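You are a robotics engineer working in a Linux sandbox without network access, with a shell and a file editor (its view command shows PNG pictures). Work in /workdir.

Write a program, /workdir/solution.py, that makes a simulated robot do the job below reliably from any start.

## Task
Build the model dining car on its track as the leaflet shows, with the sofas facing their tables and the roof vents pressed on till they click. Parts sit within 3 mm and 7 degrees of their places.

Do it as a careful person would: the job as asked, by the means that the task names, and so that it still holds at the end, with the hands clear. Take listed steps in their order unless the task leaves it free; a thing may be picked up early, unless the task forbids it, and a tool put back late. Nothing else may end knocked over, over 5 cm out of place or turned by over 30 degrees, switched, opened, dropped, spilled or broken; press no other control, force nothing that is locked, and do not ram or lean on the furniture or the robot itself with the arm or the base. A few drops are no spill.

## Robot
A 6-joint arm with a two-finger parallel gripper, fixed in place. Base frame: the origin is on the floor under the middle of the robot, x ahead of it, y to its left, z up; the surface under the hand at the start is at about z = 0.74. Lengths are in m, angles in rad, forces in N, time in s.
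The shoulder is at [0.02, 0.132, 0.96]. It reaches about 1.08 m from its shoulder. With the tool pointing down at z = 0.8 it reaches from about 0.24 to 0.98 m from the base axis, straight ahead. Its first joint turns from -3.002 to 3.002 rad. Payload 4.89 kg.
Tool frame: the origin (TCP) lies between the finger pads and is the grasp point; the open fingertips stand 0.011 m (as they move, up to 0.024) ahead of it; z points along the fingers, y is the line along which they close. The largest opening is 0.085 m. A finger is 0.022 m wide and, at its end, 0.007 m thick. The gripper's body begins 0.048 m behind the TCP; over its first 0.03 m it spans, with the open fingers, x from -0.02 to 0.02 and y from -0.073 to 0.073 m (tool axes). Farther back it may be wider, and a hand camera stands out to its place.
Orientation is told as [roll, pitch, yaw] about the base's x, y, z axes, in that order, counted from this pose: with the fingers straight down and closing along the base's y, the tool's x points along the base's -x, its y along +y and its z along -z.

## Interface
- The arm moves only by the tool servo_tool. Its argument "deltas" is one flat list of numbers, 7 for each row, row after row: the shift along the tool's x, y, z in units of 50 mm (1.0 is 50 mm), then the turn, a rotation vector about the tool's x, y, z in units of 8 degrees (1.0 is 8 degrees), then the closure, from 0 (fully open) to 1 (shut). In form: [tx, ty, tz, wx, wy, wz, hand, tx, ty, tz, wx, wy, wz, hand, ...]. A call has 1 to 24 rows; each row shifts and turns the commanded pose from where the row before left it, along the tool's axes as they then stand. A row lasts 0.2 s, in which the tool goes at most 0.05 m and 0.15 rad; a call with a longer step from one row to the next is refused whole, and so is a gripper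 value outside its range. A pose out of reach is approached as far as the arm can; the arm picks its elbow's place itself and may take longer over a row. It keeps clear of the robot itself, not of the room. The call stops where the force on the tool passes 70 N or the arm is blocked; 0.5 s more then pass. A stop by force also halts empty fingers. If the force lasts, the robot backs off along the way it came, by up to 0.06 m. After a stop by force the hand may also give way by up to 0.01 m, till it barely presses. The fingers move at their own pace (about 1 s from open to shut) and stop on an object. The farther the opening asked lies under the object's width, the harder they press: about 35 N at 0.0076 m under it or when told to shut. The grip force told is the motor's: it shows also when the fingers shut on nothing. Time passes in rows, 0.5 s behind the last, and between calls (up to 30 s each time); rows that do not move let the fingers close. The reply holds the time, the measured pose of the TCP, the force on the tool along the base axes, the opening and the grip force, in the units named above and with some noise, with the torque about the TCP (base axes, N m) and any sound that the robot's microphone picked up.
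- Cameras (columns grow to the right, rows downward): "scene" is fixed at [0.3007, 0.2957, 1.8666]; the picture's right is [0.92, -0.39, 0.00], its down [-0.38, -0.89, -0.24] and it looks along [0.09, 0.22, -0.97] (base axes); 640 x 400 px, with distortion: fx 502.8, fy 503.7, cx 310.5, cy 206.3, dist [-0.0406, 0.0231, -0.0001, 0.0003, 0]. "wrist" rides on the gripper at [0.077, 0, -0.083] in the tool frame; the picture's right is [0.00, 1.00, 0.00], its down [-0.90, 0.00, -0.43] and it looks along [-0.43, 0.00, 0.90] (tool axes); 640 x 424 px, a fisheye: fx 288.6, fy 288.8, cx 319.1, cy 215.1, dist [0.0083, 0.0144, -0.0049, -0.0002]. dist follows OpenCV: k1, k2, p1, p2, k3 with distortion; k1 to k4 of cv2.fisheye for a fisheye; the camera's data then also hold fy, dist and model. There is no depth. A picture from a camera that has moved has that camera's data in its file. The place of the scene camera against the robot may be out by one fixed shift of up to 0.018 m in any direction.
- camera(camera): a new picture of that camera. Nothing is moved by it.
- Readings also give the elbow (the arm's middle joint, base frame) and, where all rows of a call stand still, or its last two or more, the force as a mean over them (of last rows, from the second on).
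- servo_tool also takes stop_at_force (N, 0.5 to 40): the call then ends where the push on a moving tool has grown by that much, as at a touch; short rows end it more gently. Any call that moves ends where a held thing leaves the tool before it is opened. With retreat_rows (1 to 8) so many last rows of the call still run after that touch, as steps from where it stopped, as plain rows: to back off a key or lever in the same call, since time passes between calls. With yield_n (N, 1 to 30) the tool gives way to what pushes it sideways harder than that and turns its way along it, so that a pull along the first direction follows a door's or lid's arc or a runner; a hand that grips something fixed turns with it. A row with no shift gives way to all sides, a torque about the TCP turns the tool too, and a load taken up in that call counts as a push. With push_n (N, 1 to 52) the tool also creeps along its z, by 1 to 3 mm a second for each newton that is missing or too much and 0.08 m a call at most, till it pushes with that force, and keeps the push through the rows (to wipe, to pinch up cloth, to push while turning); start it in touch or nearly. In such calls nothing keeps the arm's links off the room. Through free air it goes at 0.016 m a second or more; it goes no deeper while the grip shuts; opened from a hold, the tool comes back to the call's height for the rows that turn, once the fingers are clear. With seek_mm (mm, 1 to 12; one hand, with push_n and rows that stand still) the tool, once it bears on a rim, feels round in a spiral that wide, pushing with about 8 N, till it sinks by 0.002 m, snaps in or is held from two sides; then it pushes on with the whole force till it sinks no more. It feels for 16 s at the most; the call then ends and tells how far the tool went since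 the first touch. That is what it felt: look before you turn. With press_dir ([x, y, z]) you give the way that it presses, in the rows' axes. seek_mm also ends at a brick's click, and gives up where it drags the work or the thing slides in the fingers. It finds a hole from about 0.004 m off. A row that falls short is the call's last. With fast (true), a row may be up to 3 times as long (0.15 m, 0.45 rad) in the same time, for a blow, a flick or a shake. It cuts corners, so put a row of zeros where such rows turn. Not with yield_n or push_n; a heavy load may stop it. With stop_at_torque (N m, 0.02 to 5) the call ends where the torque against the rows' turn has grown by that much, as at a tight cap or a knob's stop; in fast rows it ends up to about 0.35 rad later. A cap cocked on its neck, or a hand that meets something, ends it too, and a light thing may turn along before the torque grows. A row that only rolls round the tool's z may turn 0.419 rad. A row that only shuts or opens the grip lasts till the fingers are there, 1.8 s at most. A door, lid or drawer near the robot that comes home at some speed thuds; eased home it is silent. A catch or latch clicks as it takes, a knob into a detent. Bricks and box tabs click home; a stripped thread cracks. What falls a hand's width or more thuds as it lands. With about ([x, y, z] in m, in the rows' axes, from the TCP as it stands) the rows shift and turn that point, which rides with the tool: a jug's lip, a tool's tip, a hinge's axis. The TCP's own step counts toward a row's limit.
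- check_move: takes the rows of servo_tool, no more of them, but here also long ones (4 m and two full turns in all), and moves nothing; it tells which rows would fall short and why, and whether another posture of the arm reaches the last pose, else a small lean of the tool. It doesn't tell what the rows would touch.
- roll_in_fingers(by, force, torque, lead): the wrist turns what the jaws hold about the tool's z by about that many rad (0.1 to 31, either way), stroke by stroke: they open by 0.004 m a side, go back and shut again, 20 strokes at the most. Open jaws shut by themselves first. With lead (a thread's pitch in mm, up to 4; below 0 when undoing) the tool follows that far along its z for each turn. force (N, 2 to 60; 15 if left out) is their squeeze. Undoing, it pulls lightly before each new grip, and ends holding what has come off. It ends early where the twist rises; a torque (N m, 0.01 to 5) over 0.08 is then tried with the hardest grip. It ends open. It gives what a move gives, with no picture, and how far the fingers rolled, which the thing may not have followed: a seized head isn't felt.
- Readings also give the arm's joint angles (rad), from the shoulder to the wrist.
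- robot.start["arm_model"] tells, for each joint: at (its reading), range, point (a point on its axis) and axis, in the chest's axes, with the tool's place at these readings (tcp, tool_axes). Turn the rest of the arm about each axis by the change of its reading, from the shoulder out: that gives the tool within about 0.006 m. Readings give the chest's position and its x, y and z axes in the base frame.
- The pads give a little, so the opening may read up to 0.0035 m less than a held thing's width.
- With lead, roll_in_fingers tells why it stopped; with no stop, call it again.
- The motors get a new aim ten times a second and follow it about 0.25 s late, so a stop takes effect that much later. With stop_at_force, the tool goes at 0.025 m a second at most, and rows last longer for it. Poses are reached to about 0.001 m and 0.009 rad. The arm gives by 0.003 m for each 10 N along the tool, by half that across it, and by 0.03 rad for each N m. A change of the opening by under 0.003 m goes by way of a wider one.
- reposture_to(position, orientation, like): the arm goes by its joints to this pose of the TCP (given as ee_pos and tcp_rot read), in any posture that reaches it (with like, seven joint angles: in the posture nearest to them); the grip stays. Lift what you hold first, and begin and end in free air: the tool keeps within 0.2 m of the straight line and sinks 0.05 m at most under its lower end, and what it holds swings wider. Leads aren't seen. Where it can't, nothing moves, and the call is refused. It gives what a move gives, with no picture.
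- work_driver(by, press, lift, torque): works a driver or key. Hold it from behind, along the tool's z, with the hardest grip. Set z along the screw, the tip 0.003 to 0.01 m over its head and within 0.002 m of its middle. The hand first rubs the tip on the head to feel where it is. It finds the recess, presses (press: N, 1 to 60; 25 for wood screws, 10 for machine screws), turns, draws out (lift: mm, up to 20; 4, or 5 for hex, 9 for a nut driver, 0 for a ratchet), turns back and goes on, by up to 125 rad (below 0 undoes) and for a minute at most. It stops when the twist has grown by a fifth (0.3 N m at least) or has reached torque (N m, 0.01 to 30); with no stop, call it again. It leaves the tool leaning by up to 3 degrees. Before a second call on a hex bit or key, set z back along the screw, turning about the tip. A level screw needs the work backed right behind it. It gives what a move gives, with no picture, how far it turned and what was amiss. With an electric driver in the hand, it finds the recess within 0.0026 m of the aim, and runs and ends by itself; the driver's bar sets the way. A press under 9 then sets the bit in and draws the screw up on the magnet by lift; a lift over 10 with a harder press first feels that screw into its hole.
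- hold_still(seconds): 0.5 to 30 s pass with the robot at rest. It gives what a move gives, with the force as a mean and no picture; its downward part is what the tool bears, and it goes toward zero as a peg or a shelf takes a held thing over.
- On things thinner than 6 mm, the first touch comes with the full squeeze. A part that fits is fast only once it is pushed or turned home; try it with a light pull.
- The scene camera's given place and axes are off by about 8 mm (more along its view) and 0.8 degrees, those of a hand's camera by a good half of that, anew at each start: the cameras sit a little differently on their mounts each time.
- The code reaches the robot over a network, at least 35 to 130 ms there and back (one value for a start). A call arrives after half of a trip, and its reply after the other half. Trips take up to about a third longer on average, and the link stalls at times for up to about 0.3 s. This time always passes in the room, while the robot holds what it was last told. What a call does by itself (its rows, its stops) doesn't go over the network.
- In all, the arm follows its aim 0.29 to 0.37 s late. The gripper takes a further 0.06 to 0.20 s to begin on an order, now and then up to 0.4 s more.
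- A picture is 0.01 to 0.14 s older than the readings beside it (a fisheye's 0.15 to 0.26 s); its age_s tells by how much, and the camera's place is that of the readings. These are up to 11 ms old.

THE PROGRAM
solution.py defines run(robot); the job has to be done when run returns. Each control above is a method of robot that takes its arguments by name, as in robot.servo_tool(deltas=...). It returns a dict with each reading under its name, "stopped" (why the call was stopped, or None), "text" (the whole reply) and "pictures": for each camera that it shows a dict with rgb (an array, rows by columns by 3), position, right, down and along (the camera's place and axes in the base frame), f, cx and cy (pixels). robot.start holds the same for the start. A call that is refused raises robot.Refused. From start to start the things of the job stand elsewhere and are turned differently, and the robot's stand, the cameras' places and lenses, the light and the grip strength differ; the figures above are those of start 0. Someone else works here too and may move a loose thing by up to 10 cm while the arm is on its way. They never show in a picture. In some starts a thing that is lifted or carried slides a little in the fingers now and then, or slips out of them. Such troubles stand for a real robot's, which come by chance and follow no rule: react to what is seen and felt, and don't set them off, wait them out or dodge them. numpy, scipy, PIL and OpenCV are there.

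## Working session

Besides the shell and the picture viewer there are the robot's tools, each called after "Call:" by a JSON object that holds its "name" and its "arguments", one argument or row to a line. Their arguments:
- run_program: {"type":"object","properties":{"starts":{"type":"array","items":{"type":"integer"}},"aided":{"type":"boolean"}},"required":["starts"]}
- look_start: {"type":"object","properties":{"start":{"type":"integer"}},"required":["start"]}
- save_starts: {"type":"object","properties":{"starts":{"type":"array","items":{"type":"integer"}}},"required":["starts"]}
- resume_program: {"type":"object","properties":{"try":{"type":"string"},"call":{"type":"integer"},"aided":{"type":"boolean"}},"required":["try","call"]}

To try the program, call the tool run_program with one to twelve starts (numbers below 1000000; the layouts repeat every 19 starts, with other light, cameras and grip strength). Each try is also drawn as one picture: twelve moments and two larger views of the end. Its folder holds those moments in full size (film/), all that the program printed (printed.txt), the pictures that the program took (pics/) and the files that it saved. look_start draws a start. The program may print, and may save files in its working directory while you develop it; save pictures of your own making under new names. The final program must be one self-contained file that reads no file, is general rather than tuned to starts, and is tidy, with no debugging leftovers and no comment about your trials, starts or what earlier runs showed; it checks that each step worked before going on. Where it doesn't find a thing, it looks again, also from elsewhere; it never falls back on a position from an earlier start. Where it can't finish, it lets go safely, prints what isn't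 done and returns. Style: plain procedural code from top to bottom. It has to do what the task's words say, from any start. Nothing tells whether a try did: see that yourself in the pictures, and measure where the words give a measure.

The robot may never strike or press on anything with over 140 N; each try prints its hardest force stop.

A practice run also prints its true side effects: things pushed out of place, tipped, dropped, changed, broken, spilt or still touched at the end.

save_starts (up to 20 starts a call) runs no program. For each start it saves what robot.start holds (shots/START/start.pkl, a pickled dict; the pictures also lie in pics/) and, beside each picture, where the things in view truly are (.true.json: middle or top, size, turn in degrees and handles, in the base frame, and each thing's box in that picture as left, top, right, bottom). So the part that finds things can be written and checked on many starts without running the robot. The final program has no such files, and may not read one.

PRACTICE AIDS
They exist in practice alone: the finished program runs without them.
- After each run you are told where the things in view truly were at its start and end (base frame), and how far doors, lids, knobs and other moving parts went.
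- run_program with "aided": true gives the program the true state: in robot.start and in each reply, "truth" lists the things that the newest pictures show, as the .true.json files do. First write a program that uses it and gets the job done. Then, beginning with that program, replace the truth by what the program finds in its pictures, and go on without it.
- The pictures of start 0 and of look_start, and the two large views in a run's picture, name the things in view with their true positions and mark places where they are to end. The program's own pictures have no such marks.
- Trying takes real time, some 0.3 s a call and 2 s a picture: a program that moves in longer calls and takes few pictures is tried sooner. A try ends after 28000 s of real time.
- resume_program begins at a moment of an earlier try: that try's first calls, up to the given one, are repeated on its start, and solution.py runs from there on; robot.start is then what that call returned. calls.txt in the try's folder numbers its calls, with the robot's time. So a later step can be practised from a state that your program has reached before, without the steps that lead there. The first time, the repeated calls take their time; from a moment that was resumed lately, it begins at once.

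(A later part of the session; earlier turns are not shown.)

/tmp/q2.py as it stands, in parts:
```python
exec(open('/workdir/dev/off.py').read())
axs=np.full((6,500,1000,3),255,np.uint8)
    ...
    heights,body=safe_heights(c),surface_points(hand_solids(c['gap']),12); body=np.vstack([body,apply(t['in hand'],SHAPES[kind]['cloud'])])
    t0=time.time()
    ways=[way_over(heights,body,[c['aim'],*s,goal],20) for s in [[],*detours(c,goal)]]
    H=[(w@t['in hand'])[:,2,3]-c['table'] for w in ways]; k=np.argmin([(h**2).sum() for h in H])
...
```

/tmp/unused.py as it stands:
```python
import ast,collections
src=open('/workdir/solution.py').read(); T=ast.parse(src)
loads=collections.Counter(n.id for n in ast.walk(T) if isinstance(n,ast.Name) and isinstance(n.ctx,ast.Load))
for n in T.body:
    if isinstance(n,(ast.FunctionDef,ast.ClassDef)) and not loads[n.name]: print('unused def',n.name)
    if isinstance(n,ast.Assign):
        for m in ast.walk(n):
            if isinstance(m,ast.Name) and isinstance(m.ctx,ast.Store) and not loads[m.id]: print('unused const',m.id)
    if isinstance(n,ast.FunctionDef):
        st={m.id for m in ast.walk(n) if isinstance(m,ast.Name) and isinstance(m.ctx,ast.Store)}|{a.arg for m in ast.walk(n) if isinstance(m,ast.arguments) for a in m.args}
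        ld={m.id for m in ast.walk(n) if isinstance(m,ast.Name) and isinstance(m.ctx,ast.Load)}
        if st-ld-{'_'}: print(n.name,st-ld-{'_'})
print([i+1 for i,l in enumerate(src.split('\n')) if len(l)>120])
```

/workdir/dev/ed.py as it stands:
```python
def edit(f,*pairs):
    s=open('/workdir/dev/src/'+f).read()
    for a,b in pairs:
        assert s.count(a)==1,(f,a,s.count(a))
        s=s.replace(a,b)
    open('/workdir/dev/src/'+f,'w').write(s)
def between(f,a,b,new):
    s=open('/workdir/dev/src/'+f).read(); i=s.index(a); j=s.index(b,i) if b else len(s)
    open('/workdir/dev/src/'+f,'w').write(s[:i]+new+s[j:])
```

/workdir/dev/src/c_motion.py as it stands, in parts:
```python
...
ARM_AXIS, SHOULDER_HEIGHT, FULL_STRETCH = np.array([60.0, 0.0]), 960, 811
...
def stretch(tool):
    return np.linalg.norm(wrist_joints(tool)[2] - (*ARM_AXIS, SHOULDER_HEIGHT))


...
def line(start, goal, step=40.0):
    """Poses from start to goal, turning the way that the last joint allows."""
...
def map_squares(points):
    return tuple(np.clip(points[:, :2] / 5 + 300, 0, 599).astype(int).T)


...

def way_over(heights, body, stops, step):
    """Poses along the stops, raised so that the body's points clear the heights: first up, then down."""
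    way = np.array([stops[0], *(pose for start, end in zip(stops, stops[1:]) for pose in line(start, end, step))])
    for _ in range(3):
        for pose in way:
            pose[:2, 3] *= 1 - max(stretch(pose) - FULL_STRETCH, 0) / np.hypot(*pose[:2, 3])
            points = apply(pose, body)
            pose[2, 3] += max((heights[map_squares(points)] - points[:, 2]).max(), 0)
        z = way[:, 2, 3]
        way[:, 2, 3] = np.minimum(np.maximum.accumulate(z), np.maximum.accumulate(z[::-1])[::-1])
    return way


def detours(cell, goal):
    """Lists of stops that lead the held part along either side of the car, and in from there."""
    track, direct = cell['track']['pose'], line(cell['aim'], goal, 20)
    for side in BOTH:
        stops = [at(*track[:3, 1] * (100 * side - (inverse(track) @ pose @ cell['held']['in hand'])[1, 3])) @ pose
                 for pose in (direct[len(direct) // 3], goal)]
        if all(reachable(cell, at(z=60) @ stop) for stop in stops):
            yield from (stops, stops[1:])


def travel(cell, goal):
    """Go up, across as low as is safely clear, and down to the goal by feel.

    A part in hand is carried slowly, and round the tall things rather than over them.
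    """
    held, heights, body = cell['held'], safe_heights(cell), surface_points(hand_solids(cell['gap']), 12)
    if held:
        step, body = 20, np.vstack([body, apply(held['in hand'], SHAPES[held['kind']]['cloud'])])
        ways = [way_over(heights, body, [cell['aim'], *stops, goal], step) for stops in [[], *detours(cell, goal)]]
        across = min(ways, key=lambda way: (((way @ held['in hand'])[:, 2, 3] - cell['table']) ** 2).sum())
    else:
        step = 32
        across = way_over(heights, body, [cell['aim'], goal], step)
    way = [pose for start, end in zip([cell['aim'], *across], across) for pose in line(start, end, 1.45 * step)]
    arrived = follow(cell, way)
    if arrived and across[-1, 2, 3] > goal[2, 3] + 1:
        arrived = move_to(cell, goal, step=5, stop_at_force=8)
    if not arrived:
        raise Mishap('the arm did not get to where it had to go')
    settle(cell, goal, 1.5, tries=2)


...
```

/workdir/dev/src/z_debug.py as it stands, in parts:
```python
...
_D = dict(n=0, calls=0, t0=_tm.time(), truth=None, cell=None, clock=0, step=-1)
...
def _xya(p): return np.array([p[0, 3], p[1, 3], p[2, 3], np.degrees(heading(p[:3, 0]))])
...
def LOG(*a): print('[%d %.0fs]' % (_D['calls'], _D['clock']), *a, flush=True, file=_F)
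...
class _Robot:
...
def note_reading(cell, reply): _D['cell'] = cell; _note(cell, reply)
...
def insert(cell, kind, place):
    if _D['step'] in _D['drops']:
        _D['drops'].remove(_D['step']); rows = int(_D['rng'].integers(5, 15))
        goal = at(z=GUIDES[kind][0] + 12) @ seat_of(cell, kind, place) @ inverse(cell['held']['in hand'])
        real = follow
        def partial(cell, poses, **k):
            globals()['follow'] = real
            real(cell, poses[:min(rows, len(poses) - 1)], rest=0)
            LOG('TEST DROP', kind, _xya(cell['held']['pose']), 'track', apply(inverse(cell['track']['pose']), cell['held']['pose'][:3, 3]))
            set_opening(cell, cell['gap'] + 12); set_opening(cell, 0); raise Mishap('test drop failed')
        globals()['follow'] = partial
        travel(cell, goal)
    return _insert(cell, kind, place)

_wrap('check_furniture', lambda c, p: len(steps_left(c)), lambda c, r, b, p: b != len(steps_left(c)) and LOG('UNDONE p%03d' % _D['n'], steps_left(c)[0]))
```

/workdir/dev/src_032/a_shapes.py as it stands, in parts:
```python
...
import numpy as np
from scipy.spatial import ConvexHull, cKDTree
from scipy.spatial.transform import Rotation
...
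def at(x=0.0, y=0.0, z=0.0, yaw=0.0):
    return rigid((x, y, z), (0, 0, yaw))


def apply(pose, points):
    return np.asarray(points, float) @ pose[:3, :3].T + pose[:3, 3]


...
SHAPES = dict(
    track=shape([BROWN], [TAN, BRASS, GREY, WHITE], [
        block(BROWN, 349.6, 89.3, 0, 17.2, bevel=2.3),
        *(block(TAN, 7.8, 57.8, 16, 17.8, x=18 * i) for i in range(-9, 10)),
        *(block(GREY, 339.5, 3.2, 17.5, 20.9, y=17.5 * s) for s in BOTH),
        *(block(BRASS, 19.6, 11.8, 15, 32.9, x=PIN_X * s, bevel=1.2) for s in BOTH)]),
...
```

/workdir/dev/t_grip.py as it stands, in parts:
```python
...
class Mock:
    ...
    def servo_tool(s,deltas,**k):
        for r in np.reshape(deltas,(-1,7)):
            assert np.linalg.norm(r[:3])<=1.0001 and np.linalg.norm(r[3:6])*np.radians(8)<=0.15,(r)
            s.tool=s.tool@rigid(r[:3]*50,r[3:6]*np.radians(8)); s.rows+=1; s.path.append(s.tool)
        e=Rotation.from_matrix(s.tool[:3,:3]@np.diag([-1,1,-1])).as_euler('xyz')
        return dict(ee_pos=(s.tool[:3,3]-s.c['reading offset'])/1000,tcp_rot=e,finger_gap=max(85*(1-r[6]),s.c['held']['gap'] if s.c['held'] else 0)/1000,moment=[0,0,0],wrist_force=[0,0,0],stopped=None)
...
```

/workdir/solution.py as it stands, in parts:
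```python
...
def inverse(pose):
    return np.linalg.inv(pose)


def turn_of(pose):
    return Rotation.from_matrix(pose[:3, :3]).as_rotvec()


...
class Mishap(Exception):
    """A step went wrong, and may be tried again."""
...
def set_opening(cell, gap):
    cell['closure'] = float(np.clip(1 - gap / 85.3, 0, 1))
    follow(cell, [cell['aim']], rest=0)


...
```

View /tmp/a.png

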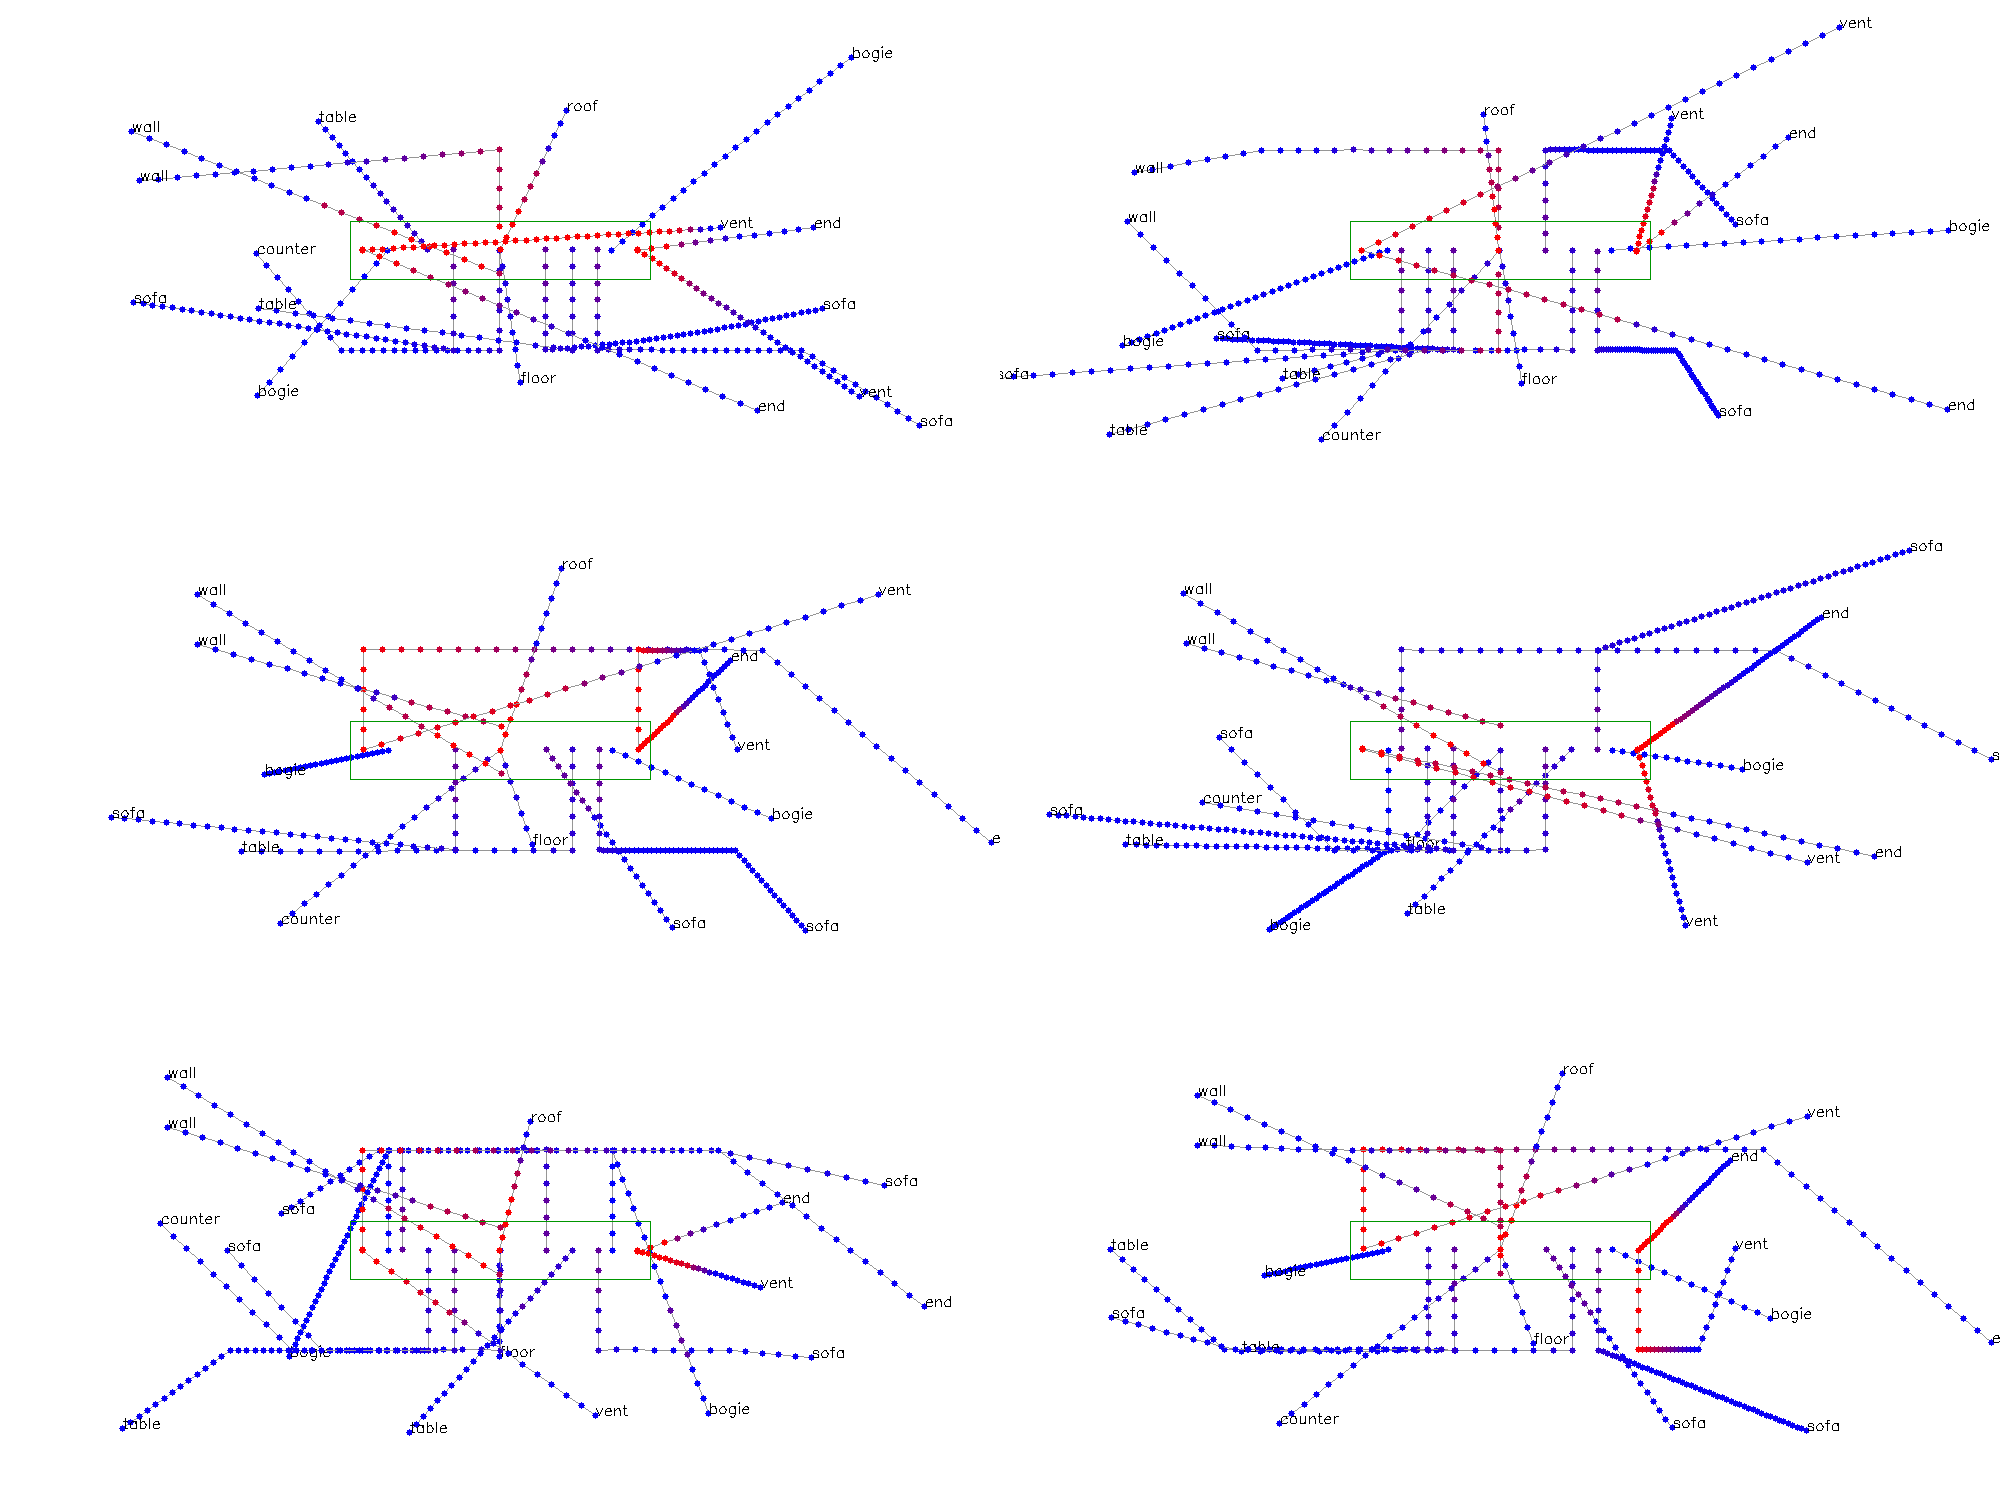

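```bash
cd /workdir; python - <<'E'
import sys; sys.path.insert(0,'/workdir/dev')
from ed import *
between('c_motion.py','def way_over(','def detours(','''def way_over(heights, body, stops, step):
    """Poses along the stops, raised so that the body's points clear the heights: first up, then down."""
    way = np.array([stops[0], *(pose for start, end in zip(stops, stops[1:]) for pose in line(start, end, step))])
    for _ in range(3):
        needed = []
        for pose in way:
            pose[:2, 3] *= 1 - max(stretch(pose) - FULL_STRETCH, 0) / np.hypot(*pose[:2, 3])
            points = apply(pose, body)
            needed.append(pose[2, 3] + (heights[map_squares(points)] - points[:, 2]).max())
        z = np.maximum(way[:, 2, 3], maximum_filter1d(needed, 3))
        way[:, 2, 3] = np.minimum(np.maximum.accumulate(z), np.maximum.accumulate(z[::-1])[::-1])
    return way


''')
edit('c_motion.py',('''        step, body = 20, np.vstack([body, apply(held['in hand'], SHAPES[held['kind']]['cloud'])])
        ways = [way_over(heights, body, [cell['aim'], *stops, goal], step) for stops in [[], *detours(cell, goal)]]
        across = min(ways, key=lambda way: (((way @ held['in hand'])[:, 2, 3] - cell['table']) ** 2).sum())
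''','''        step, body = 20, np.vstack([body, apply(held['in hand'], SHAPES[held['kind']]['cloud'])])
        low = at(z=min(cell['aim'][2, 3] - goal[2, 3], 0)) @ goal
        ways = [way_over(heights, body, [cell['aim'], *stops, low], step) for stops in [[], *detours(cell, low)]]
        across = min(ways, key=lambda way: (((way @ held['in hand'])[:, 2, 3] - cell['table']) ** 2).sum())
        across[-1, 2, 3] = max(across[-1, 2, 3], goal[2, 3])
'''),("A part in hand is carried slowly, and round","A part in hand is carried slowly and low, round"))
edit('a_shapes.py',("from scipy.spatial import ConvexHull","from scipy.ndimage import maximum_filter1d\nfrom scipy.spatial import ConvexHull"))
s=open('/tmp/q2.py').read()
s=s.replace("    t0=time.time()\n","    t0=time.time(); goal=at(z=min(c['aim'][2,3]-goal[2,3],0))@goal\n")
open('/tmp/q2.py','w').write(s)
E
python /tmp/q2.py > /tmp/o.txt 2>&1; head -34 /tmp/o.txt
```

```text
032_start72 0 bogie direct max 54 n 24 high 0 chosen 0 max 54 n 24 high 0 0.2s
032_start72 1 bogie direct max 54 n 11 high 0 chosen 0 max 54 n 11 high 0 0.1s
032_start72 2 floor direct max 64 n 8 high 0 chosen 0 max 64 n 8 high 0 0.1s
032_start72 3 counter direct max 139 n 24 high 13 chosen 3 max 71 n 30 high 0 0.1s
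032_start72 4 table direct max 71 n 17 high 0 chosen 0 max 71 n 17 high 0 0.1s
032_start72 5 table direct max 132 n 17 high 13 chosen 4 max 71 n 23 high 0 0.2s
032_start72 6 sofa direct max 139 n 34 high 13 chosen 4 max 87 n 40 high 5 0.2s
032_start72 7 nogrip
032_start72 8 sofa direct max 139 n 41 high 23 chosen 3 max 87 n 47 high 4 0.2s
032_start72 9 sofa direct max 139 n 31 high 7 chosen 3 max 87 n 37 high 5 0.2s
032_start72 10 end direct max 139 n 23 high 10 chosen 4 max 139 n 27 high 5 0.2s
032_start72 11 end direct max 139 n 10 high 3 chosen 0 max 139 n 10 high 3 0.1s
032_start72 12 wall direct max 137 n 20 high 12 chosen 1 max 137 n 24 high 3 0.1s
032_start72 13 wall direct max 139 n 21 high 12 chosen 1 max 139 n 27 high 6 0.1s
032_start72 14 roof direct max 139 n 9 high 7 chosen 0 max 139 n 9 high 7 0.1s
032_start72 15 vent direct max 139 n 36 high 34 chosen 1 max 139 n 42 high 40 0.2s
032_start72 16 vent direct max 139 n 31 high 8 chosen 1 max 139 n 38 high 5 0.2s
032_start74 0 bogie direct max 54 n 18 high 0 chosen 0 max 54 n 18 high 0 0.1s
032_start74 1 bogie direct max 61 n 33 high 0 chosen 0 max 61 n 33 high 0 0.2s
032_start74 2 floor direct max 64 n 8 high 0 chosen 0 max 64 n 8 high 0 0.1s
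032_start74 3 counter direct max 71 n 14 high 0 chosen 0 max 71 n 14 high 0 0.2s
032_start74 4 table direct max 104 n 19 high 6 chosen 4 max 71 n 24 high 0 0.1s
032_start74 5 table direct max 139 n 20 high 6 chosen 4 max 71 n 23 high 0 0.1s
032_start74 6 sofa direct max 139 n 41 high 27 chosen 2 max 87 n 47 high 4 0.2s
032_start74 7 sofa direct max 139 n 55 high 15 chosen 3 max 87 n 60 high 4 0.3s
032_start74 8 sofa direct max 139 n 47 high 28 chosen 3 max 87 n 52 high 4 0.3s
032_start74 9 sofa direct max 139 n 23 high 6 chosen 3 max 87 n 27 high 4 0.1s
032_start74 10 end direct max 139 n 11 high 4 chosen 0 max 139 n 11 high 4 0.1s
032_start74 11 end direct max 139 n 32 high 16 chosen 3 max 139 n 36 high 4 0.2s
032_start74 12 wall direct max 116 n 20 high 12 chosen 1 max 116 n 24 high 3 0.2s
032_start74 13 wall direct max 139 n 20 high 17 chosen 3 max 116 n 27 high 3 0.2s
032_start74 14 roof direct max 139 n 8 high 6 chosen 0 max 139 n 8 high 6 0.1s
032_start74 15 vent direct max 139 n 20 high 12 chosen 1 max 139 n 26 high 6 0.2s
032_start74 16 vent direct max 139 n 28 high 11 chosen 2 max 139 n 32 high 6 0.3s
```

View /tmp/a.png

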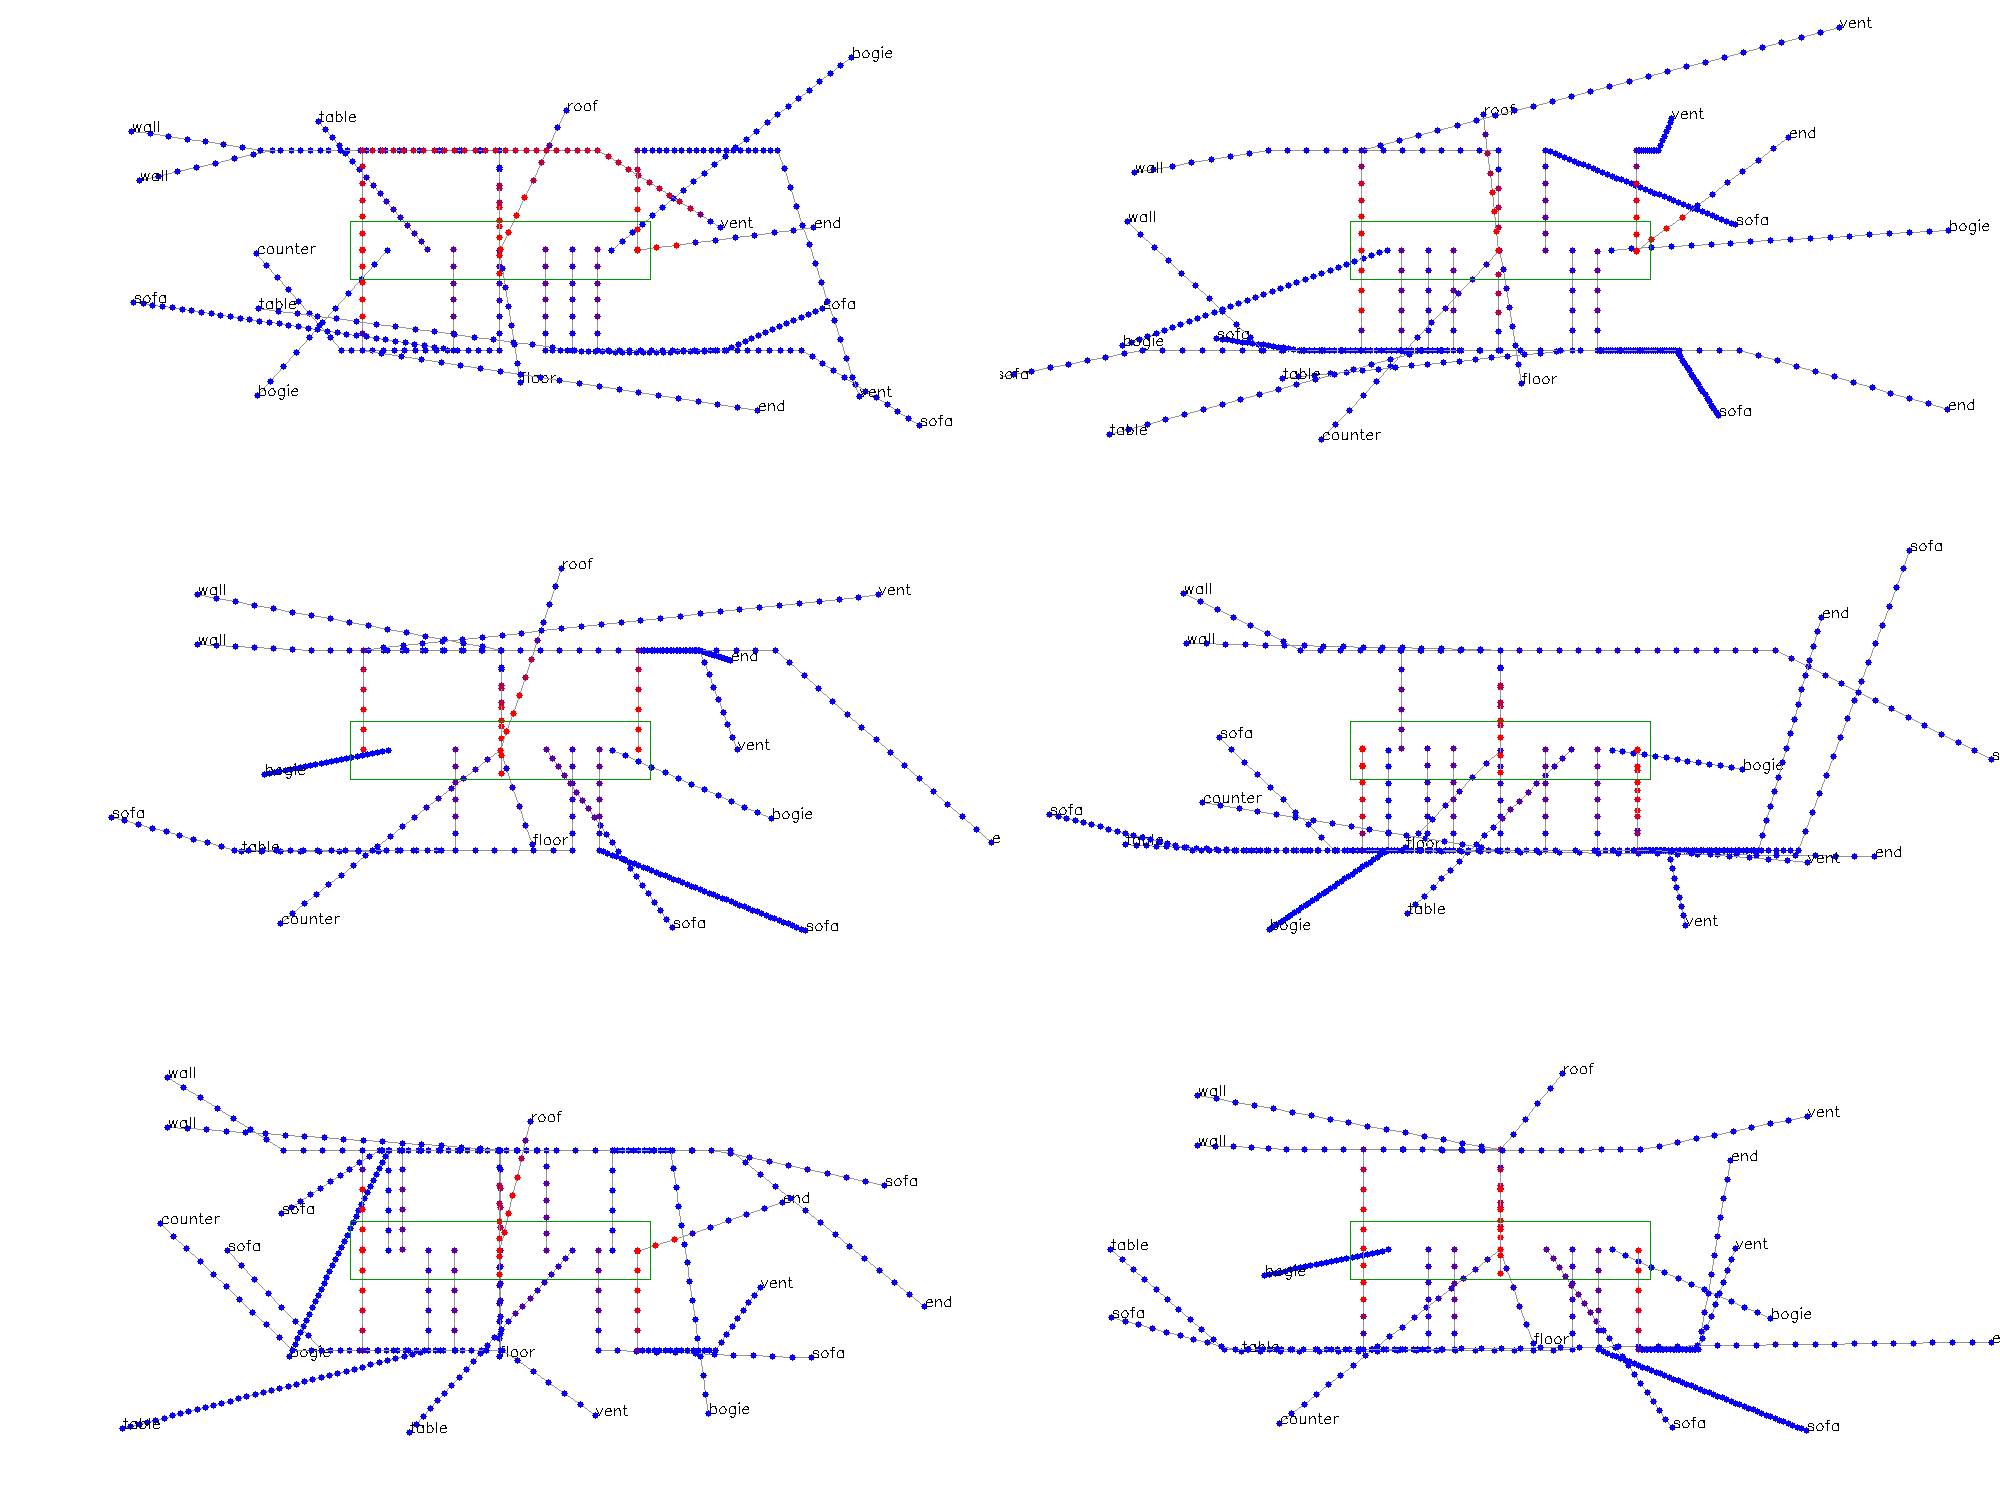

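```bash
cd /workdir; python - <<'E'
import sys; sys.path.insert(0,'/workdir/dev')
from ed import *
between('z_debug.py',"        def partial(cell, poses, **k):","        globals()['follow'] = partial",'''        def partial(cell, poses, **k):
            globals()['follow'] = real
            n = int(_D['rng'].integers(4, len(poses))); m = max(n - 12, 0)
            if m: real(cell, poses[:m], rest=0)
            leg = poses[m:n + 1]; p = poses[n - 2] @ cell['held']['in hand']
            LOG('TEST DROP', kind, _xya(p), 'track', apply(inverse(cell['track']['pose']), p[:3, 3]), n, len(poses))
            steps = [inverse(a) @ b for a, b in zip([cell['aim'], *leg], leg)]
            wide = float(np.clip(1 - (cell['gap'] + 12) / 85.3, 0, 1))
            rows = [[*s[:3, 3] / 50, *turn_of(s) / np.radians(8), wide if i >= len(steps) - 3 else 1.0] for i, s in enumerate(steps)]
            note_reading(cell, cell['robot'].servo_tool(deltas=np.ravel(rows).tolist()))
            set_opening(cell, 0); raise Mishap('test drop failed')
''')
edit('../x_flip.py',("< 0.4","< 0.3"))
E
DROPS="lambda r: [int(i) for i in r.choice(np.arange(17), 3, replace=False, p=np.array([.5,.5,2.5,1,1,1,1,1,1,1,1,1,1.2,1.2,1.1,1,1])/19)]" dev/make.sh; cat dev/x_flip.py >> solution.py; python -m py_compile solution.py; cp -r dev/src dev/src_033; python /tmp/unused.py
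```

```text
1940 /workdir/solution.py
unused const RESUME
unused def _done
_am {'r'}
_bw {'top'}
_aw {'r'}
_bl {'e'}
_al {'b', 'c'}
_af {'b'}
_as {'b'}
_ad {'r'}
[1811, 1818, 1819, 1831, 1846, 1852, 1869, 1885, 1888, 1889, 1890, 1891, 1895, 1897, 1901, 1907, 1910, 1912, 1914, 1916, 1917, 1932, 1939, 1940, 1954]
```

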